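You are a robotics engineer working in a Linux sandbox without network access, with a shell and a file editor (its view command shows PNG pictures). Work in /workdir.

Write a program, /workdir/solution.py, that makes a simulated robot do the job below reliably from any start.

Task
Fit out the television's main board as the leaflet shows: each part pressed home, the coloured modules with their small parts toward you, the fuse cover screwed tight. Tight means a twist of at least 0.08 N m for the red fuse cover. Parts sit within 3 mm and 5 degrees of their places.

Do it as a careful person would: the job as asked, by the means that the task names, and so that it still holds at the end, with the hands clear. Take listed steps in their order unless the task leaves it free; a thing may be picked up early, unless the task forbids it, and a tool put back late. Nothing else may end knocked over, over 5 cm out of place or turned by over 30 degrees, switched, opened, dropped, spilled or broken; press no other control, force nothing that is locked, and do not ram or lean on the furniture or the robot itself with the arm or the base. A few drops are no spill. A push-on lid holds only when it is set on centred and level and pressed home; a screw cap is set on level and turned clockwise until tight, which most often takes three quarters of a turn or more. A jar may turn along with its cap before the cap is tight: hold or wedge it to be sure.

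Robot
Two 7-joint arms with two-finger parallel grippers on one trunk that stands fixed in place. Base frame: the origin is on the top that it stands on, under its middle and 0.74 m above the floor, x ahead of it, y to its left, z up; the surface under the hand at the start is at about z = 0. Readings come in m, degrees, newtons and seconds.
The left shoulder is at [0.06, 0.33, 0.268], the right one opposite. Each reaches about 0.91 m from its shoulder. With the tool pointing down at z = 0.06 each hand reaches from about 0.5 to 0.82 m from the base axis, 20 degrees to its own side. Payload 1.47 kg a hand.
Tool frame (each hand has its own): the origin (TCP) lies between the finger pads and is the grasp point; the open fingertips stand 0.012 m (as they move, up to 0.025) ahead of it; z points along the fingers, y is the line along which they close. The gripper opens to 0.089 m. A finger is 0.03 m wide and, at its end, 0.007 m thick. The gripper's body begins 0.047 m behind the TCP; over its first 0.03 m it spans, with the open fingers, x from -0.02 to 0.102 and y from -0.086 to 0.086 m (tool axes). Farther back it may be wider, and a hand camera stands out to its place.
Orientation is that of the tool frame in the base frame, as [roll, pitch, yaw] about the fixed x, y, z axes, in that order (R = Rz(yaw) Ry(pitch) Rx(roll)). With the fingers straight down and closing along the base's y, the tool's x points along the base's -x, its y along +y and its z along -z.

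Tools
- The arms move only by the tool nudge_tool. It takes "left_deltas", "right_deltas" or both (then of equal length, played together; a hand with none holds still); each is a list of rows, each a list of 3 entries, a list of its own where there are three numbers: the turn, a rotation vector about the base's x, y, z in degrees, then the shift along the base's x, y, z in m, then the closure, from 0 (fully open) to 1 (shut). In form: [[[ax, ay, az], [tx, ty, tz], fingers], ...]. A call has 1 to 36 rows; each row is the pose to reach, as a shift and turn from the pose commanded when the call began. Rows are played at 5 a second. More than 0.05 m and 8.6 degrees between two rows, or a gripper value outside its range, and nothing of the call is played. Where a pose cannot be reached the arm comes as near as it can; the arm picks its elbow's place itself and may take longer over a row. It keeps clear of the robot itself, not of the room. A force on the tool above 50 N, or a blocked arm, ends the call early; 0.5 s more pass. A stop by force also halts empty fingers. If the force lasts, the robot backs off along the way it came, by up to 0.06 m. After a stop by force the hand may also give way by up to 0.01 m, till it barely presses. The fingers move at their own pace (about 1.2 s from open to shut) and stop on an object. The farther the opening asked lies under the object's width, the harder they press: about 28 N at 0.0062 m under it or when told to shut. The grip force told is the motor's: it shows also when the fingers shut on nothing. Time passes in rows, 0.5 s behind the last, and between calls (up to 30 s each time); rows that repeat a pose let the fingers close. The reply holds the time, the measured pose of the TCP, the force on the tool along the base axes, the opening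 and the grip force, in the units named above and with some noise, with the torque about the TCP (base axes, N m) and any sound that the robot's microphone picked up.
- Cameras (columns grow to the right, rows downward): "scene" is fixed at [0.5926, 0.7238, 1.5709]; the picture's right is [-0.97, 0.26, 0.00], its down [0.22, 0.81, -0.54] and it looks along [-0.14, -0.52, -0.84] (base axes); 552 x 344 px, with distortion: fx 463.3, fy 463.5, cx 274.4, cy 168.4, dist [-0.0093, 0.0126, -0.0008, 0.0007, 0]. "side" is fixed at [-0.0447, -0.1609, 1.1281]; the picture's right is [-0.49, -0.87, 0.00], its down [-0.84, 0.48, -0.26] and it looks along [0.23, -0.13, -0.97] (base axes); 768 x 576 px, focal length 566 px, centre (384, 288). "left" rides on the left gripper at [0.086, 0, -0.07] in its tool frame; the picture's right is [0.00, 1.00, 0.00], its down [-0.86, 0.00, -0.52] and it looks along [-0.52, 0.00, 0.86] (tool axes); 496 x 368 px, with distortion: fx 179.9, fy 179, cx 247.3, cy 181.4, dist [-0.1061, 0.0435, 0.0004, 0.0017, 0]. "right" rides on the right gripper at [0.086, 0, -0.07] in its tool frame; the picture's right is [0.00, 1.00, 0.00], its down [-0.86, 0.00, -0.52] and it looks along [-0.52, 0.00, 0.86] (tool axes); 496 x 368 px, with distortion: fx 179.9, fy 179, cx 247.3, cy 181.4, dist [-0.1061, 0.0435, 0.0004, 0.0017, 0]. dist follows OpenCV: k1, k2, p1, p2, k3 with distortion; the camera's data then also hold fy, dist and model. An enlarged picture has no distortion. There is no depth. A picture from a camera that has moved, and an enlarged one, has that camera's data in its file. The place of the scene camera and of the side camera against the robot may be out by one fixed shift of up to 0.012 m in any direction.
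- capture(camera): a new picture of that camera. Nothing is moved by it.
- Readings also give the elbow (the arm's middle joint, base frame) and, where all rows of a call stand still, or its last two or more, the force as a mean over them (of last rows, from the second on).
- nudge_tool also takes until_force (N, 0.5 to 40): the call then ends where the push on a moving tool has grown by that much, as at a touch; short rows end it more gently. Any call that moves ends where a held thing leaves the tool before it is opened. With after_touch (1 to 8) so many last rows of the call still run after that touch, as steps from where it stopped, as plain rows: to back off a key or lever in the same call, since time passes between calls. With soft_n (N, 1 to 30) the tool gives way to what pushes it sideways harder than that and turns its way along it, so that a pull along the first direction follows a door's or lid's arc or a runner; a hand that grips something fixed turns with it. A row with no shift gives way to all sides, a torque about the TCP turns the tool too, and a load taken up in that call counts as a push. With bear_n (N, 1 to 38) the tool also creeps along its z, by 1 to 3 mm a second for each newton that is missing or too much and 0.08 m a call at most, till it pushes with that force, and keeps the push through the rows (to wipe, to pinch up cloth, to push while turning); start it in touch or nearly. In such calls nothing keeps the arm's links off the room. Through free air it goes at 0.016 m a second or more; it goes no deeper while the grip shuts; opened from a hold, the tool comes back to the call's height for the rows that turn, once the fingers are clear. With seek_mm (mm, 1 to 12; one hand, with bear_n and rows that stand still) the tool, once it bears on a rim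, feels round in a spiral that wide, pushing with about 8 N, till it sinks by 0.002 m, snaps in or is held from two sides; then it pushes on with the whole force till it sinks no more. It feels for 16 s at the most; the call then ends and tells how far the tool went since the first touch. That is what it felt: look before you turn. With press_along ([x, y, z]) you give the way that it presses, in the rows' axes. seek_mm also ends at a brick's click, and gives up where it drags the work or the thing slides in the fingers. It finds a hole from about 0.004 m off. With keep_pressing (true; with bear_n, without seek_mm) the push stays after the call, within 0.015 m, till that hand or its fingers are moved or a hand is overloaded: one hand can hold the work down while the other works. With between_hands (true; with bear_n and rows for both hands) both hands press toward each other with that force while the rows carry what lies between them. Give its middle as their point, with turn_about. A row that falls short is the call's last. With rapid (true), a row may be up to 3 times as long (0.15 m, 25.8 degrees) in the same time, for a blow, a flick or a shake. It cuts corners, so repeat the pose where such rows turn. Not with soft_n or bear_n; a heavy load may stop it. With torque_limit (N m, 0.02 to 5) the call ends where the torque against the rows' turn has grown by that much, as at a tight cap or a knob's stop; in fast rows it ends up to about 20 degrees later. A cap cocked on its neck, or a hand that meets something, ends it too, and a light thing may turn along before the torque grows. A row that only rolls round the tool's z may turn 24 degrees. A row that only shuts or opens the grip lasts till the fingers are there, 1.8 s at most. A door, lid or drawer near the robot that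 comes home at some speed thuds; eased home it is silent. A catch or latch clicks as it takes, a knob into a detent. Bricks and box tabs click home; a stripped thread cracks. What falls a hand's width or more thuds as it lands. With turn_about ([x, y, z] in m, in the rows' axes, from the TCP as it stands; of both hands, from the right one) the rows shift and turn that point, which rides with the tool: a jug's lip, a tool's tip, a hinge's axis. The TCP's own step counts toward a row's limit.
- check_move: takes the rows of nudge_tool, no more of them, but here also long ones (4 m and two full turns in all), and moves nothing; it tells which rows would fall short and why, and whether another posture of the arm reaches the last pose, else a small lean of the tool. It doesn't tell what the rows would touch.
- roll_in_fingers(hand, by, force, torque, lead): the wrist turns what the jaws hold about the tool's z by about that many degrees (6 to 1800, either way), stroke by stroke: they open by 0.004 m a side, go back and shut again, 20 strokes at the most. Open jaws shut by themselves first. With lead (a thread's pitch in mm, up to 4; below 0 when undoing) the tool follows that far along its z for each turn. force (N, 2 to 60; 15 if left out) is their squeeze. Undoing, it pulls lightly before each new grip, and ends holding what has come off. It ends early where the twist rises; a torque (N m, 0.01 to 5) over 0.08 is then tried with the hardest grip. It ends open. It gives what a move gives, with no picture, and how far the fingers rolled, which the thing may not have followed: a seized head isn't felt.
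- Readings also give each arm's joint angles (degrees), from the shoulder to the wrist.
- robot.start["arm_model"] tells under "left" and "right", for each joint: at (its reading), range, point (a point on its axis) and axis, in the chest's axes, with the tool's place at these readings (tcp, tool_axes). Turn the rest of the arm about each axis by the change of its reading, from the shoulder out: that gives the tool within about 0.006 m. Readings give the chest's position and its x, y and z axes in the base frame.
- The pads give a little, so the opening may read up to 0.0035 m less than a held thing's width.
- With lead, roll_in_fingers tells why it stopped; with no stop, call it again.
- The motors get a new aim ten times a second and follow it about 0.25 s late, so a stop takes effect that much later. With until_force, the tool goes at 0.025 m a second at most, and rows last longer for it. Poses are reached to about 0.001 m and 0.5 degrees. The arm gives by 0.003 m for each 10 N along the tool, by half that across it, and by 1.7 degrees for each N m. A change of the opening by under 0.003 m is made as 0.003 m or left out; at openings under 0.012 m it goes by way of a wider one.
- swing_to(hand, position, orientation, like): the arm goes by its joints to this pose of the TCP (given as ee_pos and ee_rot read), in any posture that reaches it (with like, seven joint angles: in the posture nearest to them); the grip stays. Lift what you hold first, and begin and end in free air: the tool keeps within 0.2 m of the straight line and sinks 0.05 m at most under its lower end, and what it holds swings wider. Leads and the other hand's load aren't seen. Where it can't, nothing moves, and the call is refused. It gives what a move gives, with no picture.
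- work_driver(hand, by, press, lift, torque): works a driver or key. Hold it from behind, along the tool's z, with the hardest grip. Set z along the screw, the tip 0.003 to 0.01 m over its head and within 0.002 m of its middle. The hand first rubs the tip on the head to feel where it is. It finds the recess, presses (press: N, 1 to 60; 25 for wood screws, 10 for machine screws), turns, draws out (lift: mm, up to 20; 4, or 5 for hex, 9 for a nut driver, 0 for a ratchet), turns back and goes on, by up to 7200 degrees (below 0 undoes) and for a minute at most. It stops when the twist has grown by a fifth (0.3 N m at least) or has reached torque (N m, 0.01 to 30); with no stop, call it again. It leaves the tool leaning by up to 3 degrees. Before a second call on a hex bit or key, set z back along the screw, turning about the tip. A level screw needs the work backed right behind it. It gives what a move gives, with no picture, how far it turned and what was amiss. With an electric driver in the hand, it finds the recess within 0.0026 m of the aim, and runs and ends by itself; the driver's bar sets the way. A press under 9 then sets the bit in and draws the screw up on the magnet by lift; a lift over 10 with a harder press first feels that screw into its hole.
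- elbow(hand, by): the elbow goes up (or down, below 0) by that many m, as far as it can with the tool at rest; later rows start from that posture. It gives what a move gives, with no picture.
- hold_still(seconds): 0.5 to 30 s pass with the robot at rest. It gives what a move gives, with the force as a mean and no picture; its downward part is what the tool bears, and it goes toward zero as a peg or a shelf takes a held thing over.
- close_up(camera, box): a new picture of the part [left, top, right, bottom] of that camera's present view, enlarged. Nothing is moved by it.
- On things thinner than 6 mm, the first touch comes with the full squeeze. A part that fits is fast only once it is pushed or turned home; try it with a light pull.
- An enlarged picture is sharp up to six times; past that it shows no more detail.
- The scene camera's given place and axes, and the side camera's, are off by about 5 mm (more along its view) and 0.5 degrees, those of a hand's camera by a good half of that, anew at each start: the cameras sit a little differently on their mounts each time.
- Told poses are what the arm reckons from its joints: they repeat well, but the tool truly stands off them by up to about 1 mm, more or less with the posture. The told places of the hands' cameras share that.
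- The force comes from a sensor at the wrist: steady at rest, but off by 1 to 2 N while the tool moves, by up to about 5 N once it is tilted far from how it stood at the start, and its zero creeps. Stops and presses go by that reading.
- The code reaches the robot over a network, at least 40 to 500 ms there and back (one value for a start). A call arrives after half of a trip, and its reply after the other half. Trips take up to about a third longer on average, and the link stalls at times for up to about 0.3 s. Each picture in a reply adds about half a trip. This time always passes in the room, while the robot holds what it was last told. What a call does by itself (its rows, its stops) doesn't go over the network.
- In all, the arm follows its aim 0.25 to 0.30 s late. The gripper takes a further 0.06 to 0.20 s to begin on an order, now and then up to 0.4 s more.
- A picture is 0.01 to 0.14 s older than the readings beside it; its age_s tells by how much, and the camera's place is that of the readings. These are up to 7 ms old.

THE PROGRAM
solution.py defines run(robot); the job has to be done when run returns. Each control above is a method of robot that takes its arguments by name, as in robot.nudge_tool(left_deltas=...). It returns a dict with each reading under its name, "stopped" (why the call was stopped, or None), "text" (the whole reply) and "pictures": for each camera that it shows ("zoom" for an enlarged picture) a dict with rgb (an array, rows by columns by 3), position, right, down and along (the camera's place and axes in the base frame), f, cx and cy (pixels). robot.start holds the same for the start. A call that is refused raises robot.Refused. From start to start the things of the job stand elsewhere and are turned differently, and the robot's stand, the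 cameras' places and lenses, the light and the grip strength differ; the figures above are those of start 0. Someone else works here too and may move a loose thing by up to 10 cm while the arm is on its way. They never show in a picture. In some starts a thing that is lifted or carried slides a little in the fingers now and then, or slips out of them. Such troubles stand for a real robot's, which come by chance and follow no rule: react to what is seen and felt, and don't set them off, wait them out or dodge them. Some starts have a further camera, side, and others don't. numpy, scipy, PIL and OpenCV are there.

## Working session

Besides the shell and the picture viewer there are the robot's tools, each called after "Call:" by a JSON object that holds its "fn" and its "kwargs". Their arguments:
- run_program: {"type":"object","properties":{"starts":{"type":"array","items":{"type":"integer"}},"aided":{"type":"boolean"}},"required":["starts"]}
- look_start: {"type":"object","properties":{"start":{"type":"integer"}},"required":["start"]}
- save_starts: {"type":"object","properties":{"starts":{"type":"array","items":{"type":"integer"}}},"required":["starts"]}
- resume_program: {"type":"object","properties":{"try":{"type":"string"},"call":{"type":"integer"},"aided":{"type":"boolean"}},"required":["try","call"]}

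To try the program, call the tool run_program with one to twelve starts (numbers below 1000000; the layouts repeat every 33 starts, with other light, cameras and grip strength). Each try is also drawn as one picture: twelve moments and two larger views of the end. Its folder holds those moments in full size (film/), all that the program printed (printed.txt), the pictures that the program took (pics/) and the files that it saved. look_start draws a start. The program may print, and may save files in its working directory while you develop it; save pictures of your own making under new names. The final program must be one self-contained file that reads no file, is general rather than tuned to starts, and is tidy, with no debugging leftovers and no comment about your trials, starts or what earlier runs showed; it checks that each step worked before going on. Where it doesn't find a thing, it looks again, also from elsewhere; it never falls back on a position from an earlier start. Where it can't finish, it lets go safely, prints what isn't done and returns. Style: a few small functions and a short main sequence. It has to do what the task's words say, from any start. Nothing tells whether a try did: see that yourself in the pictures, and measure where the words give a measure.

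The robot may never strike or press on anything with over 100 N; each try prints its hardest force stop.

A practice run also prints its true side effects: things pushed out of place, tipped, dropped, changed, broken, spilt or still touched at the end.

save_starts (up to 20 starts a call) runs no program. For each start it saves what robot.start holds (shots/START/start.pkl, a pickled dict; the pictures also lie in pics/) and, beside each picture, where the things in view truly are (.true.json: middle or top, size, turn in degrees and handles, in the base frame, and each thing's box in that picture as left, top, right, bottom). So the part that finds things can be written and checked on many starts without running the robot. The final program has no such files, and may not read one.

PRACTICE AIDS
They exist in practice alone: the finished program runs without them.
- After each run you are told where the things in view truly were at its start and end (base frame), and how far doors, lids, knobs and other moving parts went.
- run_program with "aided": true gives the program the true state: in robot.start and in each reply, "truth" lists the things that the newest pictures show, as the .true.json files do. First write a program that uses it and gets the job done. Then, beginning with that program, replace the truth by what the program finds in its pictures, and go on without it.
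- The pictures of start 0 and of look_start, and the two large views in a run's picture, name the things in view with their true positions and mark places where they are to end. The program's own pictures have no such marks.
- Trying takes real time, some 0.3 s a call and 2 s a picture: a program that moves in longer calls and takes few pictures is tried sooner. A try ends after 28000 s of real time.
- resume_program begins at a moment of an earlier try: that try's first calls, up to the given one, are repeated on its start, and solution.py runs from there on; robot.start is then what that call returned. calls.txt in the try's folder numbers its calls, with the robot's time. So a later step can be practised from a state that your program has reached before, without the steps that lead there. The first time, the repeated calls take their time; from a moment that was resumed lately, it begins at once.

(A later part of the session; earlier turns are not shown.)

```bash
cd /workdir && cat src/60_plan* src/70_handle*
```

```text
# ---------------------------------------------------------------- planning how to move a part

PAD = 30 * MM
STEEPEST = 76           # degrees that the tool may lean as it takes or leaves a part on the bench
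ASIDE = 3               # in place of a number of stopovers: the part is only to be got out into the open
STOPOVER_RESTS = UPRIGHT + LYING[:2]
COLUMN = np.array([0, 6, 12, 20, 30, 42, 56, 75]) * MM
BARE_BENCH = Obstacles([([block(WOOD, 4000, 4000, (-40, 0))], np.eye(4))], [])


def lean_of(T):
    return angle(T[..., :3, 2], -Z)


def contact_patch(corners):
    """A part's width along y, and a grid over what flat fingers touch on both of those sides."""
    sides = [corners[sign * corners[:, 1] > (sign * corners[:, 1]).max() - 0.6 * MM] for sign in (1, -1)]
    low, high = np.max([side.min(0) for side in sides], 0), np.min([side.max(0) for side in sides], 0)
    xs, zs = (np.linspace(low[k], high[k], 2 + int((high[k] - low[k]) / (2 * MM))) for k in (0, 2))
    return round(np.ptp(corners[:, 1]), 4), lattice(xs, [(low[1] + high[1]) / 2], zs)


def grips(kind):
    """Firm ways to take a part: the tool's pose in its frame, the width held, a cost and a number for the direction."""
    frames = [*(kind.spins[:6] if kind.round else (np.eye(4), turn(Z, 90))), turn(X, 90)]
    for direction, (frame, lean, flip) in enumerate(itertools.product(frames, range(0, 360, 15), (0, 180))):
        width, patch = contact_patch(kind.corners @ frame[:3, :3])
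        axes = (frame @ turn(Y, lean) @ turn(Z, flip))[:3, :3]
        points = apply(frame, patch) @ axes
        for aside, depth, _ in lattice((0, 6, -6), (9, 12, 15, 19, 24)) * MM:
            x, tip = points[:, 0].mean() + aside, points[:, 2].min() + depth
            held = points[(np.abs(points[:, 0] - x) < PAD / 2) & (points[:, 2] < tip)]
            firm = np.sqrt(held.var(0).sum()) if len(held) else 0
            if firm > 2 * MM and depth < np.ptp(points[:, 2]) + 9 * MM:
                cost = 3 * MM / firm + 12 * np.linalg.norm(held.mean(0) - kind.middle @ axes) + 20 * abs(aside)
                yield pose(axes @ [x, points[0, 1], tip - tip_ahead(width)], axes), width, cost, direction


def pinches(kind, T):
    """Makeshift ways to take a part where it lies, from any heading, given as for grips."""
    for direction, (yaw, lean, _) in enumerate(lattice(range(0, 360, 10), range(-60, 61, 15))):
        axes = T[:3, :3].T @ (turn(Z, yaw) @ DOWN @ turn(Y, lean))[:3, :3]
        width, middle = np.ceil(np.ptp(kind.corners @ axes[:, 1]) / (2 * MM)) * 2 * MM, kind.middle @ axes
        for aside, beyond, _ in lattice((0, 6, -6, 12, -12), (8, 3, -2)) * MM:
            cost = 10 * (width - 2 * kind.half.min()) + 30 * abs(aside) + 40 * (8 * MM - beyond)
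            if width < WIDEST - 14 * MM:
                yield pose(axes @ (middle + [aside, 0, beyond - tip_ahead(width)]), axes), width, cost, direction


def squeeze(obstacles, poses, widths, least=2 * MM):
    """How tight it is to come down to each tool pose and shut there (inf if too tight), and the opening to come with."""
    costs, openings = np.full(len(poses), np.inf), np.zeros(len(poses))
    for width in np.unique(widths):
        some = np.flatnonzero((widths == width) & (lean_of(poses) < STEEPEST) & (np.abs(poses[:, 2, 1]) < 0.6))
        gaps = obstacles.hand_gaps(poses[some], hand_balls(width))
        for play, extra in ((1.5 * MM + least, 0.4), (7 * MM, 0)):
            for height in COLUMN:
                some, gaps = some[gaps > least], gaps[gaps > least]
                gaps = np.minimum(gaps, obstacles.hand_gaps(backed_off(poses[some], height), hand_balls(width + 2 * play)))
            cost = np.where(gaps > least, extra + 80 * np.maximum(0, 5 * MM - gaps), np.inf)
            better = cost < costs[some]
            costs[some[better]], openings[some[better]] = cost[better], width + 2 * play
    return costs, openings


@dataclass
class Grasp:
    tool: np.ndarray    # the tool's pose in the part's frame
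    width: float


@dataclass
class Stance:
    cost: float
    joints: np.ndarray  # the posture at cruising height
    opening: float
    pose: np.ndarray    # of the part


@dataclass
class Move:
    arm: Arm
    grasp: Grasp
    take: Stance
    put: Stance
    stopovers: int      # how often the part has still to be taken anew


@cache
def grip_table(kind):
    """The grips' columns, and how tight each is with the part in each of the rests on a bare bench."""
    tools, widths, costs, directions = map(np.array, zip(*grips(kind)))
    rests = [T @ tools for T in resting(kind, [0 * Z], STOPOVER_RESTS, 360)]
    tight = [np.where(np.abs(T[:, 2, 1]) < 0.3, squeeze(BARE_BENCH, T, widths)[0] + (lean_of(T) / 110) ** 2, np.inf)
             for T in rests]
    return tools, widths, costs, directions, np.array(tight)


def open_spots(cell, part, seat, whim):
    """A few places on the bench with room all round, near the part's way to its seat."""
    places = apply(cell.board, lattice(np.arange(-330, 380, 20), np.arange(-520, 480, 20)) * MM) * [1, 1, 0]
    things = Obstacles([(STAND, np.eye(4)), (SURROUNDS + TRAYS + FRAME, cell.board), (LEAFLET, cell.leaflet),
                        *cell.hulls(but=part)], MAST)
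    room = things.gaps(places[:, None] + 5 * MM * Z, np.array([part.kind.radius + 15 * MM]))
    costs = (12 * (FAR - room) + 10 * (room < 0) + 2 * np.maximum(0, 0.15 - places[:, 0]) + 0.3 * whim * RNG.random(len(room))
             + 0.6 * sum(np.linalg.norm(places - end, axis=1) for end in (part.middle, seat[:3, 3])))
    for _ in range(14):
        spot = places[costs.argmin()]
        costs[np.linalg.norm(places - spot, axis=1) < 70 * MM] = np.inf
        yield spot


class Planner:
    """Finds how to bring a part to its seat, by way of other rests on the bench where one grasp won't do.

    With some whim it strays from the best choices, so that a second attempt differs from the first.
    """

    def __init__(self, cell, part, seat, whim):
        kind = self.kind = part.kind
        self.arms, self.start, self.whim, self.seats = cell.arms, part.pose, whim, seat @ kind.spins
        self.obstacles = {arm: cell.obstacles(arm, cell.hulls(but=part)) for arm in cell.arms}
        self.things = Obstacles(cell.fixtures() + cell.hulls(but=part), MAST)
        tools, widths, costs, directions, tight = grip_table(kind)
        upright, seated = lean_of(tools) < kind.lean, costs + np.inf
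        seated[upright] = (lean_of(tools[upright]) / 22) ** 2 + np.min(
            [squeeze(self.things, seat @ tools[upright], widths[upright])[0] for seat in self.seats[:2]], 0)
        costs = costs + whim * RNG.random(len(costs))
        self.grips = [(tools, widths, costs + extra, directions) for extra in (seated, tight[0], tight.min(0))]
        spots = list(open_spots(cell, part, seat, whim))
        self.stops = resting(kind, spots, STOPOVER_RESTS, 30)
        self.asides = resting(kind, spots, [pose(axes=part.pose[:3, :3])], 30)
        self.onward = cache(lambda stop, stopovers: self.move(self.stops[stop], stopovers, enough=1))

    def stance(self, arm, T, grasp, tight, opening, near):
        """How the arm comes down to the part's pose T from the posture near; None if it can't."""
        hand = hand_balls(opening, apply(inverse(grasp.tool), self.kind.corners[::3]))
        top = aloft(T @ grasp.tool, hand)
        gap = self.obstacles[arm].hand_gaps([top], hand)[0]
        if gap > 4 * MM and not arm.shuns(top) and not arm.shuns(T @ grasp.tool):
            reach = reachable(arm.side, [top, T @ grasp.tool], hand_balls(opening), self.obstacles[arm], near)
            return reach and Stance(tight + reach[0] + 150 * max(0, SAFE - gap), reach[1], opening, T)

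    def delivery(self, arm, grasp, near, stopovers):
        """The best stance to end a carry with, or None."""
        goals = (self.seats, self.stops, self.stops, self.asides)[stopovers]
        tools = goals @ grasp.tool
        fit = np.flatnonzero((np.abs(tools[:, 2, 1]) < 0.3) & ((goals[:, 2, 2] > 0.9) | (stopovers > 1)))
        tight, openings = squeeze(self.things, tools[fit], np.full(len(fit), grasp.width), leeway_for(stopovers))
        tight += 0.6 * fit / len(goals) * (stopovers > 0)
        stances = []
        for k in np.argsort(tight)[:min(60, np.isfinite(tight).sum())]:
            stance = self.stance(arm, goals[fit[k]], grasp, tight[k], openings[k], near)
            if stance and (stopovers != 2 or self.onward(fit[k], 1)):
                stances.append((stance, fit[k]))
            if len(stances) >= (12, 10, 2, 6)[stopovers]:
                break
        stances.sort(key=lambda option: option[0].cost)
        return next((stance for stance, stop in stances if stopovers != 1 or self.onward(stop, 0)), None)

    def move(self, start, stopovers, enough):
        """The best move from the pose start after which the part has to be taken anew so many times, or None."""
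        table = self.grips[stopovers] if stopovers < ASIDE else [np.array(c) for c in zip(*pinches(self.kind, start))]
        tools, widths, costs, directions = (column[np.isfinite(table[2])] for column in table)
        poses = start @ tools
        tight, openings = squeeze(self.things, poses, widths, leeway_for(stopovers))
        costs = costs + tight + (lean_of(poses) / 70) ** 2 + 2 * poses[:, 2, 1] ** 2
        order = np.argsort(costs + self.whim * RNG.random(len(costs)))[:np.isfinite(tight).sum()]
        order = order[np.sort(np.unique(directions[order], return_index=True)[1])]
        takes = []
        for k, arm in itertools.product(order, self.arms):
            grasp = Grasp(tools[k], widths[k])
            if len(takes) < 8 and (take := self.stance(arm, start, grasp, costs[k], openings[k], arm.joints)):
                takes.append((take, arm, grasp))
        moves = (Move(arm, grasp, take, put, stopovers) for take, arm, grasp in sorted(takes, key=lambda take: take[0].cost)
                 if (put := self.delivery(arm, grasp, take.joints, stopovers)))
        return min(itertools.islice(moves, enough), key=lambda move: move.take.cost + move.put.cost, default=None)

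    def first_move(self, options=(0, 1, 2, ASIDE)):
        return next(filter(None, (self.move(self.start, option, (4, 2, 1, 2)[option]) for option in options)), None)

    def move_on(self, arm, options=(0, 1, 2, ASIDE)):
        """Where the arm should bring the part that it holds already."""
        for stopovers in options:
            if stopovers or lean_of(arm.grasp.tool) < self.kind.lean + 8:
                if put := self.delivery(arm, arm.grasp, arm.joints, stopovers):
                    return Move(arm, arm.grasp, None, put, stopovers)
        return None


def leeway_for(stopovers):
    return (0.7 if stopovers == ASIDE else 2) * MM
# ---------------------------------------------------------------- carrying a part

GIVE = 0.3 * MM         # how far the arm gives for each newton


def raised(T, height):
    return pose(height * Z) @ T


def sight_of(cell, arm, part):
    return Sight(cell.view(arm, around(part.middle, part.kind.radius + 18 * MM)), cell.bodies(part))


def take(cell, part, move):
    """Go to the part, make sure that it is still there, and grip it."""
    arm, kind, grasp = move.arm, part.kind, move.grasp
    cell.travel(arm, move.take.joints)
    arm.set_opening(WIDEST)
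    sights = [sight_of(cell, arm, part)]
    fingers = apply(part.pose @ grasp.tool, finger_balls(WIDEST)[:, :3])
    height = apply(part.pose, kind.corners)[:, 2].max() - fingers[:, 2].min() + 15 * MM
    arm.set_opening(move.take.opening)
    arm.feel_way(backed_off(part.pose @ grasp.tool, height))
    sights.append(sight_of(cell, arm, part))
    T, support = align(kind.solids, part.pose, sights, spread([2, 2, 1], [1.5, 1.5, 3]), (2.5, 1.2, 0.8))
    if support < BARELY_SEEN or not colours_agree(kind, T, sights[1:]):
        raise Setback(f"the {kind.name} isn't where it was")
    part.pose = unspun(kind, T, part.pose)
    arm.feel_way(part.pose @ grasp.tool)
    tool = centred(inverse(part.pose) @ arm.tcp, grasp.tool)
    arm.set_opening(0)
    firm = -4.5 * MM < arm.opening - grasp.width < 1.5 * MM
    if not firm and not (move.stopovers == ASIDE and arm.opening > kind.half.min()):
        arm.set_opening(move.take.opening)
        raise Setback(f"the fingers didn't close well on the {kind.name}")
    arm.part, arm.grasp = part, Grasp(tool, grasp.width if firm else arm.opening)


def centred(tool, planned):
    """The grasp once the fingers have squared the part up between them."""
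    step = step_between(planned, tool)
    closing = planned[:3, 1]
    return displaced(planned, np.r_[step[:3] - closing * (step[:3] @ closing), closing * (step[3:] @ closing)])


def lift(cell, arm):
    """Raise the part to cruising height, after drawing it out from under the board's edge if need be."""
    hand, eaves = arm.hand(), Obstacles([(FRAME[:1], cell.board), (STAND, np.eye(4))], MAST)

    def room(T):
        return eaves.hand_gaps([raised(T, height) for height in COLUMN[1:]], hand).min()

    if room(arm.tcp) < 1 * MM:
        shifts = [pose(20 * MM * turn(Z, heading)[:3, 0] + 1 * MM * Z) for heading in range(0, 360, 30)]
        arm.feel_way(max((shift @ arm.tcp for shift in shifts), key=room), force=12)
    cell.rise(arm, until_force=25)


def check_hold(cell, arm):
    """See how the part sits in the fingers, since it may have slid."""
    part, kind, axes = arm.part, arm.part.kind, arm.tcp[:3, :3]
    part.pose = expected = arm.tcp @ inverse(arm.grasp.tool)
    sights, pivot = [sight_of(cell, arm, part)], arm.tcp[:3, 3] + 15 * MM * axes[:, 2] - expected[:3, 3]
    fits = [align(kind.solids, expected, sights, spread([0.6, 0.4, 0.6], [0.4, 1.5, 0.4], axes, pivot), (1.5, 0.8, 0.5))]
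    slid = climb(kind.skin, expected[None], sights, spread([4, 0, 4], [0, 8, 0], axes), keeps=(1, 6, 6, 5, 4, 4, 3))
    fits += [align(kind.solids, T, sights, spread([3, 0.4, 3], [0.4, 6, 0.4], axes, pivot), (3, 1.5, 0.8, 0.5))
             for T in (expected, *slid[:2])]

    def score(fit):
        slide = np.linalg.norm(apply(fit[0], kind.corners) - apply(expected, kind.corners), axis=1).mean()
        return fit[1] + 0.06 * (fit is fits[0]) - 0.01 * slide / MM

    part.pose = unspun(kind, max(fits, key=score)[0], expected)
    arm.grasp = Grasp(inverse(part.pose) @ arm.tcp, arm.grasp.width)


def touch_down(arm, floor, pace):
    """Go down till something is felt, to the height floor at most; returns the force as it read before."""
    rest = arm.force
    arm.slide(raised(arm.tcp, floor - arm.tcp[2, 3]), pace, until_force=2.5)
    arm.shift(0 * Z)
    return rest


def let_go(cell, arm, opening, rest):
    """Take the push off, open the fingers and lift the hand away."""
    arm.shift(Z * max(0, arm.force[2] - rest[2] - 1) * GIVE)
    part, arm.part = arm.part, None
    part.pose = arm.tcp @ inverse(arm.grasp.tool)
    arm.set_opening(opening)
    cell.rise(arm)


def set_down(cell, arm, put):
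    """Carry the part to a place on the bench and leave it there."""
    cell.travel(arm, put.joints)
    check_hold(cell, arm)
    tool = put.pose @ arm.grasp.tool
    arm.feel_way(aloft(tool, arm.hand()))
    arm.feel_way(raised(tool, 5 * MM))
    let_go(cell, arm, put.opening, touch_down(arm, tool[2, 3] - 7 * MM, 1 * MM))
```

```bash
cd /workdir && cat src/75_fasten* src/80_job* src/90_main* dev/hooks.py dev/keep.py dev/build.py dev/edit.py
```

```text
# ---------------------------------------------------------------- making a part fast

FITTED = np.array([3 * MM, 3 * MM, 5])      # how far a part may be from its seat: across, in height and in degrees
FEELERS = [radius * MM * turn(Z, heading)[:3, 0] for radius, heading in
           [(0, 0), *itertools.product((1.1, 2.2), (0, 180, 90, 270, 45, 225, 135, 315))]]


def socket_sight(cell, arm, seat):
    sight = Sight(cell.view(arm, around(seat[:3, 3] + 8 * MM * Z, 70 * MM)), cell.bodies(arm.part))
    sight.add([(arm.part.kind.solids, arm.tcp @ inverse(arm.grasp.tool))])
    return sight


def line_up(cell, arm, seat, sights):
    """Bring the part just over its socket; returns the tool's pose once the part is home."""
    kind = arm.part.kind
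    height = (kind.mouth - kind.seat) * MM
    arm.feel_way(raised(seat @ arm.grasp.tool, height + 14 * MM))
    check_hold(cell, arm)
    leeway = spread(1.2, 0.15, pivot=seat[:3, 3] - cell.board[:3, 3])
    board, support = align(BOARD, cell.board, [*sights, socket_sight(cell, arm, seat)], leeway, (2, 1, 0.6))
    if support < BARELY_SEEN:
        raise Setback(f"the socket for the {kind.name} isn't to be seen")
    home = pose(apply(board @ inverse(cell.board), seat[:3, 3]), seat[:3, :3]) @ arm.grasp.tool
    arm.feel_way(raised(home, height + 4 * MM))
    return home


def press(arm, rest, floor, force, rim=np.inf):
    """Push on in small steps, yielding sideways, till a snap, that force or the height floor; then take the push off.

    A part that stands fast above the height rim has missed its socket, and isn't forced.
    """
    start, ordered, touch = arm.tcp[:3, 3], np.zeros(3), arm.tcp[2, 3]
    while not arm.snapped and (push := arm.force[2] - rest[2]) < force and arm.tcp[2, 3] > floor:
        if push < 4:
            touch = arm.tcp[2, 3]
        if push > 14 and arm.tcp[2, 3] > max(rim, touch - 1 * MM):
            break
        step = (0.25 * MM * (arm.force - rest) + 0.6 * (start - arm.tcp[:3, 3])) * [1, 1, 0] - 2 * MM * Z
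        arm.shift(step)
        ordered += step
        if arm.stopped:
            return
    arm.shift(arm.tcp[:3, 3] - start - ordered)


def push_in(arm, home, offsets, gently):
    """Press the part down at each offset in turn till it enters its socket; returns the force as it reads at rest."""
    kind = arm.part.kind
    floor, inside = home[2, 3] - 3 * MM, home[2, 3] + kind.entry * MM
    for offset in offsets:
        arm.slide(pose(offset + (arm.tcp[2, 3] - home[2, 3]) * Z) @ home)
        rest = touch_down(arm, floor, 2 * MM)
        press(arm, rest, floor, kind.push, inside if gently else np.inf)
        if arm.snapped or arm.tcp[2, 3] < inside:
            break
        arm.shift(4 * MM * Z)
    return rest


def screw_home(arm, home):
    """Turn the cover clockwise; tells whether it came tight well down its thread. If not, it is taken off again."""
    cover, arm.part = arm.part, None
    for _ in range(3):
        arm.call("roll_in_fingers", hand=arm.side, by=1500, force=20, torque=0.14, lead=2)
        if arm.stopped:
            break
    tight = "torque asked for" in (arm.stopped or "") and arm.tcp[2, 3] < home + 2 * MM
    if not tight:
        arm.call("roll_in_fingers", hand=arm.side, by=-1500, force=20, lead=-2)
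        arm.set_opening(0)
    arm.part = cover
    return tight


def insert(cell, arm, put):
    """Carry the part to its socket and make it fast there, or leave it standing in the socket to be pressed home."""
    part, kind = arm.part, arm.part.kind
    cell.travel(arm, put.joints)
    sights, arm.snapped = [socket_sight(cell, arm, put.pose)], False
    for attempt, feelers in enumerate((9, 1, 17, 5)):
        home = line_up(cell, arm, put.pose, sights)
        rest = push_in(arm, home, FEELERS[:feelers], gently=attempt % 2 == 0)
        done = arm.tcp[2, 3] < home[2, 3] + kind.entry * MM
        if kind is COVER:
            done = done and screw_home(arm, home[2, 3])
        elif kind.snaps:
            done = arm.snapped or done and attempt >= (3 if kind in MODULES.values() else 1)
        if done:
            let_go(cell, arm, put.opening, rest)
            part.pose = put.pose
            part.home = arm.snapped if kind.snaps else looks_seated(cell, arm, part)
            return
        cell.rise(arm, until_force=25)
    raise Setback(f"the {kind.name} doesn't go in")


def misfit(kind, T, seat):
    """How far a pose is from the seat: across and in height, and in degrees."""
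    T = unspun(kind, T, seat)
    step = min((step_between(seat @ spin, T) for spin in kind.spins), key=lambda step: step[3:] @ step[3:])
    return np.array([np.linalg.norm(step[:2]), abs(step[2]), np.degrees(np.linalg.norm(step[3:]))])


def looks_seated(cell, arm, part):
    """Whether the hand's camera, from where it is, sees the part in the place where it should be."""
    sights = [sight_of(cell, arm, part)]
    T, support = align(part.kind.solids, part.pose, sights, spread([1, 1, 2], 2), (2.5, 1.2, 0.8))
    return support > BARELY_SEEN and colours_agree(part.kind, T, sights) and (misfit(part.kind, T, part.pose) < FITTED).all()


def press_with_fingertips(cell, part, seat):
    """Press home a part that stands in its socket; tells whether it went all the way."""
    hand, top, options = hand_balls(0.0), apply(seat, 2 * part.kind.middle) + tip_ahead(0) * Z, []
    for arm, yaw in itertools.product(cell.arms, range(0, 360, 30)):
        T, obstacles = pose(top) @ turn(Z, yaw) @ DOWN, cell.obstacles(arm, cell.hulls(but=part))
        if obstacles.hand_gaps([T], hand)[0] > 2 * MM:
            if reach := reachable(arm.side, [aloft(T, hand), T], hand, obstacles, arm.joints):
                options.append((*reach, arm, T))
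    if not options:
        return False
    _, joints, arm, T = min(options, key=lambda option: option[0])
    cell.travel(arm, joints)
    arm.set_opening(0)
    arm.feel_way(raised(T, part.pose[2, 3] - seat[2, 3] + 6 * MM))
    arm.snapped = False
    press(arm, touch_down(arm, top[2] - 3 * MM, 2 * MM), top[2] - 3 * MM, part.kind.push + 3)
    down = arm.snapped or abs(arm.tcp[2, 3] - top[2]) < 2 * MM
    cell.rise(arm)
    return down
# ---------------------------------------------------------------- the job

def deliver(cell, part, move, seat, whim):
    """Bring the held part where the move ends, or else somewhere safe; the hand is empty afterwards."""
    arm = move.arm
    for attempt in range(1, 6):
        try:
            lift(cell, arm)
            return (set_down if move.stopovers else insert)(cell, arm, move.put)
        except Setback:
            if not arm.part:
                raise
            move = Planner(cell, part, seat, whim + attempt).move_on(arm, (0, 1, 2, ASIDE)[attempt // 2:]) or move
    let_go(cell, arm, arm.opening + 8 * MM, touch_down(arm, 0, 5 * MM))
    raise Setback(f"the {part.kind.name} can't be brought anywhere")


def carry(cell, part, move, seat, whim):
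    """Make the move; if it goes wrong, the part's place is no longer known."""
    try:
        take(cell, part, move)
        deliver(cell, part, move, seat, whim)
    except Setback:
        cell.forget(part)
        raise


def make_room(cell, part, seat, whim):
    """Put aside a loose neighbour that hems the part in."""
    for other in sorted(cell.loose(), key=lambda other: np.linalg.norm(other.middle - part.middle))[1:4]:
        if np.linalg.norm(other.middle - part.middle) < 0.13:
            other = confirm(cell, other)
            if move := Planner(cell, other, seat, whim).first_move([ASIDE]):
                carry(cell, other, move, seat, whim)
                return confirm(cell, other)
    raise Setback(f"the {part.kind.name} can't be got at")


def fetch(cell, kind, seat, whim):
    """Bring a part of that kind home, in as many moves as it takes."""
    part = min(cell.loose(kind), key=lambda part: np.linalg.norm(part.middle - seat[:3, 3]) + 0.3 * whim * RNG.random())
    pressed = kind is COVER
    for _ in range(8):
        part = confirm(cell, part)
        if not pressed and (misfit(kind, part.pose, seat) < [4 * MM, (kind.mouth - kind.seat + 1.5) * MM, 10]).all():
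            pressed, part.home = True, press_with_fingertips(cell, part, seat)
        elif move := Planner(cell, part, seat, whim).first_move():
            carry(cell, part, move, seat, whim)
        else:
            make_room(cell, part, seat, whim)
        if part.home:
            part.pose = seat
            return
    raise Setback(f"the {kind.name} won't stay where it is put")


def fit(cell, kind, seat):
    """Do one step of the leaflet; after a setback, look round afresh and try again."""
    for attempt in range(12):
        if attempt % 4 == 0:
            for arm in cell.arms:
                arm.barred.clear()
        try:
            if attempt or not cell.loose(kind):
                survey(cell, kind, seat)
            return fetch(cell, kind, seat, whim=0.3 * attempt)
        except Setback as setback:
            trouble = setback
    raise trouble


def get_bearings(cell):
    for _ in range(3):
        try:
            locate_bench(cell)
            for arm in cell.arms:
                calibrate(cell, arm)
            return
        except Setback as setback:
            trouble = setback
    raise trouble
def run(robot):
    cell, steps = Cell(robot), list(STEPS)
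    try:
        get_bearings(cell)
        while steps:
            kind, at = steps[0]
            fit(cell, kind, cell.board @ pose(np.r_[at, kind.seat] * MM))
            steps.pop(0)
    except Setback as setback:
        print(f"Stopped: {setback}. Not fitted: {', '.join(kind.name for kind, _ in steps)}.")
    for arm in cell.arms:
        with suppress(Setback):
            cell.park(arm)
# dev only: logging and recording
import sys,time,os,pickle,traceback,functools,re
np.set_printoptions(precision=1,suppress=True,linewidth=220)
REPLAY=globals().get('REPLAY')
LOG=open('log.txt' if not REPLAY else '/tmp/replay.log','w'); NOW=[0,0]; TRUTH={}; TRACE=[]
START=int(os.getcwd().split('start')[-1]) if not REPLAY else REPLAY-132000
def P(*a): print('%4d %5.0f'%tuple(NOW),*a,file=LOG,flush=True)
def S6(A,B,axes=np.eye(3)): s=step_between(A,B); return np.r_[s[:3]@axes*1e3,np.degrees(s[3:]@axes)]
def PS(T,k): return '%s z%s y%s'%(apply(T,k.middle)*1e3,(T[:3,2]*100).round().astype(int),(T[:3,1]*100).round().astype(int))
class Recorder:
    def __init__(s,robot):
        s.r=robot; s.Refused=robot.Refused; s.start=robot.start; s.f=open('rec.pkl','wb') if not REPLAY else None; s.dump(('start',{},s.slim(robot.start,True)))
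    def slim(s,r,all=False):
        r=dict(r); r['pictures']={k:{**p,'rgb':cv2.imencode('.png',p['rgb'])[1]} for k,p in r.get('pictures',{}).items() if all or k=='zoom'} if s.f else {}
        return r
    def dump(s,x):
        if s.f: pickle.dump(x,s.f); s.f.flush()
    def __getattr__(s,name):
        def f(**kw):
            try: r=getattr(s.r,name)(**kw)
            except s.Refused as e:
                NOW[0]+=1; s.dump((name,kw,str(e))); P('   REFUSED',name,str(e)[:150]); raise
            NOW[0]+=1; NOW[1]=r.get('t',NOW[1]); s.dump((name,kw,s.slim(r)))
            TRUTH['last']=r.get('truth',[])
            h=[l for l in r.get('text','').split('\n') if l.startswith('heard') and l!='heard: snap']
            if h or (r.get('stopped') and 'as much as was asked' not in r['stopped']): P('   .',name,str(r.get('stopped'))[:75],h)
            if name=='roll_in_fingers' or 'seek_mm' in kw: P('   text',re.sub(r'\n(left|right|chest|t:)[^\n]*','','\n'+r['text']).replace('\n',' | ')[:300])
            return r
        return f
def near_truth(part):
    ts=[t for t in TRUTH.get('last',[]) if np.linalg.norm(np.array(t['centre'])-part.middle)<.02]
    return ' '.join('T[%s %s %s %s %s]'%(t['name'][:6],(part.middle-t['centre'])*1e3,t['yaw'],t['tilt'],t['foot_top_z']) for t in ts)
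def wrap(name,after=None,before=None,owner=None):
    f=getattr(owner,name) if owner else globals()[name]
    def g(*a,**k):
        pre=before(*a,**k) if before else None; t=time.process_time()
        r=f(*a,**k)
        if after:
            m=after(r,pre,*a,**k)
            if m is not None: P(name+('(%.0fs)'%(time.process_time()-t))*(time.process_time()-t>1.5),m)
        return r
    setattr(owner,name,g) if owner else globals().__setitem__(name,g)
ALIGNS=[]
wrap('align',lambda r,p,*a,**k:ALIGNS.append(r))
wrap('locate_bench',lambda r,p,c:'%s leaflet %s'%(c.board[:3,3]*1e3,(inverse(c.board)@c.leaflet)[:3,3]*1e3))
wrap('calibrate',lambda r,p,c,a:'%s mount %s board %s'%(a.side,S6(np.eye(4),a.mount),S6(np.eye(4),c.board)))
wrap('survey',lambda r,p,c,*a:'missing %s '%[k.name for k in missing(c)]+'; '.join('%s %s'%(q.kind.name[:6],(q.middle*1e3).round().astype(int)) for q in c.parts if not q.home))
PINS=[]
wrap('pinpoint',lambda r,p,k,g,s,tumbled=False:PINS.append('%s%s:%.2f'%(k.name[:3],'*'*tumbled,r[1])))
wrap('inspect',lambda r,p,c,q,ks:'%s %s -> %s (%s)'%(q.kind.name[:9],(q.middle*1e3).round().astype(int),'NOTHING '+near_truth(q) if not r else '%s %s %s'%('' if r.kind is q.kind else 'IS '+r.kind.name,PS(r.pose,r.kind),near_truth(r)),' '.join(PINS)),lambda *a:PINS.clear())
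wrap('forget',None,lambda c,q:q in c.parts and sys._getframe(2).f_code.co_name!='inspect' and P('FORGET',q.kind.name,(q.middle*1e3).round(),sys._getframe(2).f_code.co_name),owner=Cell)
def _mv(m,p,s,*a,**k): return 'NONE' if not m else '%s stopovers %d cost %.1f lean %.0f/%.0f w %.1f open %.0f/%.0f tool %s to %s'%(m.arm.side,m.stopovers,m.put.cost+(m.take.cost if m.take else 0),lean_of(s.start@m.grasp.tool),lean_of(m.put.pose@m.grasp.tool),m.grasp.width*1e3,m.take.opening*1e3 if m.take else 0,m.put.opening*1e3,m.grasp.tool[:3,3]*1e3,m.put.pose[:3,3]*1e3)
wrap('first_move',_mv,owner=Planner); wrap('move_on',_mv,owner=Planner)
wrap('take',lambda r,p,c,q,m:'  sup %.2f refined %s opening %.1f'%(ALIGNS[-1][1],S6(p,q.pose),m.arm.opening*1e3),lambda c,q,m:q.pose)
wrap('check_hold',lambda r,p,c,a:'  sup %s change %s z%s %s'%(' '.join('%.2f'%f[1] for f in ALIGNS[-4:]),S6(inverse(p),inverse(a.grasp.tool)),(a.part.pose[:3,2]*100).round().astype(int),near_truth(a.part)),lambda c,a:a.grasp.tool)
wrap('line_up',lambda r,p,c,a,seat,s:(TRACE.__setitem__(slice(None),[r]),'  sup %.2f socket %s'%(ALIGNS[-1][1],(apply(ALIGNS[-1][0]@inverse(c.board),seat[:3,3])-seat[:3,3])*1e3))[1])
wrap('touch_down',lambda r,p,a,fl,*x:'  by %s force %s over floor %.1f'%(S6(p,a.tcp)[:3],a.force-r,(a.tcp[2,3]-fl)*1e3),lambda a,*x:a.tcp)
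STEPLOG=[]
wrap('shift',lambda r,p,a,by:STEPLOG.append((a.tcp[:3,3],a.force)),owner=Arm)
wrap('press',lambda r,p,a,rest,fl,*x:'  %s %s xy %s left %s'%('SNAP' if a.snapped else 'nosnap',' '.join('%.1f:%.0f'%((x[2]-fl)*1e3-3,F[2]-rest[2]) for x,F in STEPLOG),(a.tcp[:2,3]-p[:2,3])*1e3,a.force-rest),lambda a,*x:(STEPLOG.clear(),a.tcp)[1])
wrap('screw_home',lambda r,p,a,h:'%s left %.1f'%(r,(a.tcp[2,3]-h)*1e3))
wrap('looks_seated',lambda r,p,c,a,q:'  %s sup %.2f misfit %s %s'%(r,ALIGNS[-1][1],misfit(q.kind,ALIGNS[-1][0],q.pose)*[1e3,1e3,1],near_truth(q)))
wrap('press_with_fingertips',lambda r,p,*a:str(r))
wrap('insert',lambda r,p,c,a,put:(p.kind.snaps and looks_seated(c,a,p),'RESULT %s %s'%(p.kind.name,p.home))[1],lambda c,a,put:a.part)
wrap('fit',None,lambda c,k,s:P('==== STEP',sum(q.home for q in c.parts),k.name))
_init=Setback.__init__
def _sb(s,m): _init(s,m); P('SETBACK',m)
Setback.__init__=_sb
_run=run
def run(robot):
    t0=time.time()
    try: _run(Recorder(robot))
    except Exception: P(traceback.format_exc())
    finally: P('END wall %.0f cpu %.0f'%(time.time()-t0,time.process_time()))
# dev only: keeps the close sights in sights.pkl
def keep_sights(G,path):
    out=open(path,'wb'); last=[]
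    def png(a): return cv2.imencode('.png',a)[1]
    def pack(s):
        v=s.view
        if not hasattr(s,'packed'): s.packed=dict(rgb=png(v.rgb.astype(np.uint8)),pose=v.pose,f=v.f,centre=v.centre,wood=v.wood,depth=png((np.minimum(s.depth,6)*1e4).astype(np.uint16).reshape(v.rows,-1)),colour=png(s.colour.astype(np.uint8).reshape(v.rows,-1)))
        return s.packed
    def add(what,kind,T,sights,**k): pickle.dump(dict(what=what,kind=kind.name,pose=T,sights=[pack(s) for s in sights],call=G['NOW'][0],truth=G['TRUTH'].get('last'),**k),out); out.flush()
    f=G['sight_of']
    def g(*a,**k): last[:]=last[-1:]+[f(*a,**k)]; return last[-1]
    G['sight_of']=g
    p=G['recognise']
    def q(kinds,guess,feet,sights):
        r=p(kinds,guess,feet,sights)
        add('free',(r or guess).kind,(r or guess).pose,sights,found=bool(r),guess=guess.pose,guess_kind=guess.kind.name,kinds=[k.name for k in kinds],feet=feet)
        return r
    G['recognise']=q
    c=G['check_hold']
    def h(cell,arm,*a,**k):
        exp=arm.tcp@G['inverse'](arm.grasp.tool); r=c(cell,arm,*a,**k); add('held',arm.part.kind,arm.part.pose,last[-1:],guess=exp,tcp=arm.tcp); return r
    G['check_hold']=h
    l=G['looks_seated']
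    def m(cell,arm,part):
        r=l(cell,arm,part); add('seat',part.kind,part.pose,last[-1:],ok=r); return r
    G['looks_seated']=m
if 'REPLAY' in globals() and not REPLAY: keep_sights(globals(),'sights.pkl')
import sys,glob
files=sorted(glob.glob('/workdir/src/[0-9]*.py'))+sys.argv[1:]
open('/workdir/solution.py','w').write('\n\n'.join(open(f).read().rstrip()+'\n' for f in files))
def sub(f,a,b):
    s=open('/workdir/src/'+f).read(); assert s.count(a)==1,(f,a,s.count(a)); open('/workdir/src/'+f,'w').write(s.replace(a,b))
def between(f,a,b,new):
    s=open('/workdir/src/'+f).read(); i=s.index(a); j=s.index(b,i) if b else len(s); open('/workdir/src/'+f,'w').write(s[:i]+new+s[j:])
```

```bash
cd /workdir && cat dev/t35.py dev/t36.py dev/t37.py dev/harvest.py dev/core.py; ls runs | tail -30; df -h /workdir | tail -1
```

```text
"""Calls of a run, with joints and tool: run lo hi"""
from core import *
import pickle
def stream(run):
    f=open(f'/workdir/runs/{run}/rec.pkl','rb')
    while True:
        try: yield pickle.load(f)
        except EOFError: return
if __name__=='__main__':
    np.set_printoptions(precision=0)
    run,lo,hi,side=sys.argv[1],int(sys.argv[2]),int(sys.argv[3]),sys.argv[4]
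    for k,(nm,kw,r) in enumerate(stream(run)):
        if k>hi: break
        if k>=lo and nm!='close_up':
            if isinstance(r,str): print(k,nm,'REFUSED',np.array(kw.get('like',[]))*SENSE[kw['hand']]); continue
            rows=kw.get(side+'_deltas')
            print(k,nm[:5],'q',np.array(r[side+'_joint angles'])*SENSE[side],'tcp',(np.array(r[side+'_ee_pos'])*1e3).round(1).tolist(),'rot',np.array(r[side+'_ee_rot']),'F',np.array(r[side+'_contact_force']),'op %.1f'%(r[side+'_opening']*1e3),('goal %s'%(np.array(kw['like'])*SENSE[kw['hand']]) if 'like' in kw else '%d rows %s'%(len(rows),(np.array(rows[-1][1])*1e3).round(1).tolist()) if rows else ''),(r.get('stopped') or '')[:40])
"""All swings: start, goal, end, duration -> /tmp/swings.pkl"""
from t35 import *
out=[]
for d in sorted(glob.glob('runs/0*/rec.pkl')):
    run=d.split('/')[1]; last=None
    try:
      for k,(nm,kw,r) in enumerate(stream(run)):
        if nm=='swing_to':
            s=kw['hand']; q=lambda r,s=s:np.array(r[s+'_joint angles'])*SENSE[s]; o='left' if s=='right' else 'right'
            out.append(dict(run=run,k=k,side=s,a=q(last),goal=np.array(kw['like'])*SENSE[s],b=None if isinstance(r,str) else q(r),dt=None if isinstance(r,str) else r['t']-last['t'],stopped=r if isinstance(r,str) else r.get('stopped'),other=q(last,o),text=None if isinstance(r,str) else r['text'][:400],prev=pn))
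        if not isinstance(r,str) and 'left_joint angles' in r: last=r
        pn=nm
    except Exception as e: print(run,e)
pickle.dump(out,open('/tmp/swings.pkl','wb')); print(len(out))
np.set_printoptions(precision=0)
for s in out:
    if s['b'] is not None and s['stopped']:
        d=s['goal']-s['a']; f=(s['b']-s['a'])@d/(d@d); print(s['run'],s['k'],'f %.2f'%f,'d',d,'off',s['b']-s['a']-f*d,'dt %.1f'%s['dt'],s['stopped'][20:70])
from core import *
S=pickle.load(open('/tmp/swings.pkl','rb')); np.set_printoptions(precision=0)
for s in S:
    if s['b'] is not None and s['stopped']:
        A,B,G=(tool_pose(s['side'],s[k]) for k in('a','b','goal')); d=step_between(A,G); e=step_between(A,B); f=e[:3]@d[:3]/(d[:3]@d[:3]); fr=e[3:]@d[3:]/(d[3:]@d[3:])
        line=np.linspace(s['a'],s['goal'],41); path=(links(s['side'],line)[:,7]@TOOL)[:,:3,3]; ch=np.linspace(path[0],path[-1],41)
        print(s['run'],s['k'],'a',s['a'],'goal',s['goal'],'b',s['b'],'\n    cart f %.2f off'%f,(e[:3]-f*d[:3])*1e3,'len %.0f'%(np.linalg.norm(d[:3])*1e3),'rot f %.2f off'%fr,np.degrees(e[3:]-fr*d[3:]),'of %.0f'%np.degrees(np.linalg.norm(d[3:])),'| joint line: dev %.0f sink %.0f'%(np.linalg.norm(path-ch,axis=1).max()*1e3,(min(path[0,2],path[-1,2])-path[:,2].min())*1e3),'nearest tool on joint line %.0f'%(np.linalg.norm(path-B[:3,3],axis=1).min()*1e3))
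# durations
R=[s for s in S if s['b'] is not None and not s['stopped'] and s['prev']=='swing_to' and s['run']>='015']
D=np.array([np.abs(s['goal']-s['a']) for s in R]); T=np.array([s['dt'] for s in R]); M=D.max(1)
for lo in range(0,260,20):
    k=(M>=lo)&(M<lo+20)
    if k.sum(): print(lo,k.sum(),np.percentile(T[k],[0,10,50,90,100]).round(1).tolist())
"""The close sights of recorded runs (runs/*/sights.pkl)."""
from core import *
from rec import *
def one(run):
    exec(open('dev/keep.py').read(),globals()); replay(run,patch=lambda G:keep_sights(G,f'runs/{run}/sights.pkl')); print(run,flush=True)
def unpack(d):
    v=View(dict(rgb=cv2.imdecode(d['rgb'],1),position=d['pose'][:3,3],right=d['pose'][:3,0],down=d['pose'][:3,1],along=d['pose'][:3,2],f=d['f'],cx=d['centre'][0],cy=d['centre'][1]),np.eye(4),d['wood'],[])
    s=Sight(v,[]); s.depth,s.colour=cv2.imdecode(d['depth'],-1).ravel()*1e-4,cv2.imdecode(d['colour'],-1).ravel().astype(int); return s
def load(name='',what=None,runs='*'):
    for f in sorted(glob.glob(f'runs/{runs}/sights.pkl')):
        h=open(f,'rb')
        while True:
            try: g=pickle.load(h)
            except (EOFError,pickle.UnpicklingError): break
            if g['kind'].startswith(name) and what in (None,g['what']): yield dict(g,run=f.split('/')[1])
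NAMED={k.name:k for k,_ in STEPS}
KEY={'flyback transformer':'flyback','power transformer':'power','fuse':'long fuse','fuse cover':'cover','tuner':'tuner'}
def truth_of(g):
    key=KEY.get(g['kind'],g['kind'].replace(' module',' plug')); mid=apply(g['pose'],NAMED[g['kind']].middle)
    ts=[t for t in g['truth'] or [] if key in t['name'] and np.linalg.norm(np.array(t['centre'])-mid)<.015]
    return ts[0] if ts else None
if __name__=='__main__': one(sys.argv[1])
import glob,json,pickle,sys,time
sys.path.insert(0,'/workdir/dev')
for _f in sorted(glob.glob('/workdir/src/[0-8]*.py')): exec(compile(open(_f).read(),_f,'exec'))
from mont import mont
np.set_printoptions(precision=2,suppress=True,linewidth=200)
def pic(f):
    d=json.load(open(f[:-4]+'.json')); d['rgb']=cv2.imread(f)[...,::-1].copy(); return d
def draw(view,bodies,K=2,others=(),crop=None):
    sight=Sight(view,list(others))
    im=cv2.resize(view.rgb[...,::-1].astype(np.uint8),None,fx=K,fy=K,interpolation=cv2.INTER_CUBIC); allp=[]
    for solids,T in bodies:
        e=Edges(sight,solids,T,1); p,w=e.points,e.weight
        uv=(view.project(apply(T,p))+0.5)*K-0.5; allp+=list(uv)
        for q,ww in zip(uv,w): cv2.circle(im,tuple(int(round(c*16)) for c in q),14,(0,255,0) if ww>.7 else (255,0,255),-1,cv2.LINE_AA,4)
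    if crop and allp:
        lo=np.maximum(np.min(allp,0)-crop,0).astype(int); hi=(np.max(allp,0)+crop).astype(int); im=im[lo[1]:hi[1],lo[0]:hi[0]]
    return im
def fit_dims(make,dims,items,sig=3.0,reaches=(2,1,1,0.6),fixed=(),leeway=None,verbose=True):
    """items: list of [T,views]; make(dims)->solids. Joint fit of dims and each item's pose."""
    keys=[k for k in dims if k not in fixed]; dims=dict(dims); d0=dict(dims); n=len(keys)
    leeway=spread([5,5,0.3],[.1,.1,5]) if leeway is None else leeway; leeway=leeway.diagonal(); T0=[it[0] for it in items]
    for reach in reaches:
        base=make(dims); pert=[make({**dims,k:dims[k]+1e-3}) for k in keys]; rows=[]
        for ii,(T,views) in enumerate(items):
            for v in views:
                eye=apply(inverse(T),v.eye)
                def pts(solids):
                    out=[]
                    for s,b in zip(solids,base):
                        if s.edges.shape!=b.edges.shape: s=b
                        o=s.outline(eye); ob=b.outline(eye)
                        if len(o[0])!=len(ob[0]): o=ob
                        out.append(o[0]+o[1])
                    return np.concatenate(out)
                allp=pts(base); v.sight=getattr(v,'sight',None) or Sight(v,list(getattr(v,'others',()))); e=Edges(v.sight,base,T,reach); p,w=e.points,e.weight
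                if len(p)<5: continue
                from scipy.spatial import cKDTree
                idx=cKDTree(allp).query(p)[1]
                width,pix,nor,where,st=e.width,e.pixels,e.normal,e.where,e.strength
                J=np.zeros((len(p),n+6*len(items)))
                for j in range(n):
                    ch=[i for i,(s,b) in enumerate(zip(pert[j],base)) if s.edges.shape!=b.edges.shape or s.bevel!=b.bevel or not np.array_equal(s.edges,b.edges)]
                    if ch: J[:,j]=((v.project(apply(T,pts([pert[j][i] if i in ch else base[i] for i in range(len(base))])[idx]))-pix)*nor).sum(1)/1e-3
                for j in range(6): J[:,n+6*ii+j]=((v.project(apply(displaced(T,np.eye(6)[j]*1e-6),p))-pix)*nor).sum(1)/1e-6
                rows.append((J,where,st,w,width))
        x=np.zeros(n+6*len(items)); pw=np.r_[np.full(n,sig),np.tile(leeway,len(items))]**-2.
        xp=np.r_[[d0[k]-dims[k] for k in keys],np.concatenate([step_between(it[0],t0) for it,t0 in zip(items,T0)])]
        for narrow in (.6,.5,.4,.35,.3,.3,.3,.3):
            A=np.diag(pw); b=pw*(xp-x); fs=0;tt=0
            for J,where,st,w,width in rows:
                sg=max(.7,narrow*width); miss=where-(J@x)[:,None]; sh=st*np.exp(-.5*(miss/sg)**2); su=sh.sum(1); m=(sh*miss).sum(1)/(su+1e-9); tr=w*su/(su+.15)/(2*sg)**2
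                A+=J.T@(J*tr[:,None]); b+=J.T@(m*tr); fs+=w@sh.max(1); tt+=w.sum()
            x+=np.linalg.solve(A,b)
        for j,k in enumerate(keys): dims[k]+=x[j]
        for ii,it in enumerate(items): it[0]=displaced(it[0],x[n+6*ii:n+6*ii+6])
    sd=np.sqrt(np.diag(np.linalg.inv(A)))
    if verbose: print('support %.2f'%(fs/tt),' '.join('%s=%.2f%s'%(k,dims[k],'?' if sd[j]>0.3 else '') for j,k in enumerate(keys)))
    return dims
def dataset(run):
    d=pickle.load(open(run+'/data.pkl','rb'))
    for v in d['views']: v['pic']['rgb']=cv2.imdecode(v['pic']['rgb'],1)
    return d
020_start1
020_start2
021_start0
021_start12
021_start15
021_start18
021_start2
021_start22
021_start26
021_start28
021_start30
021_start4
021_start6
021_start9
022_start0
022_start1
022_start12
022_start15
022_start22
022_start26
022_start30
022_start4
023_start330
023_start331
023_start334
023_start339
023_start342
023_start352
023_start356
023_start360
/dev/vda        252G  7.1G   75G   9% /
```

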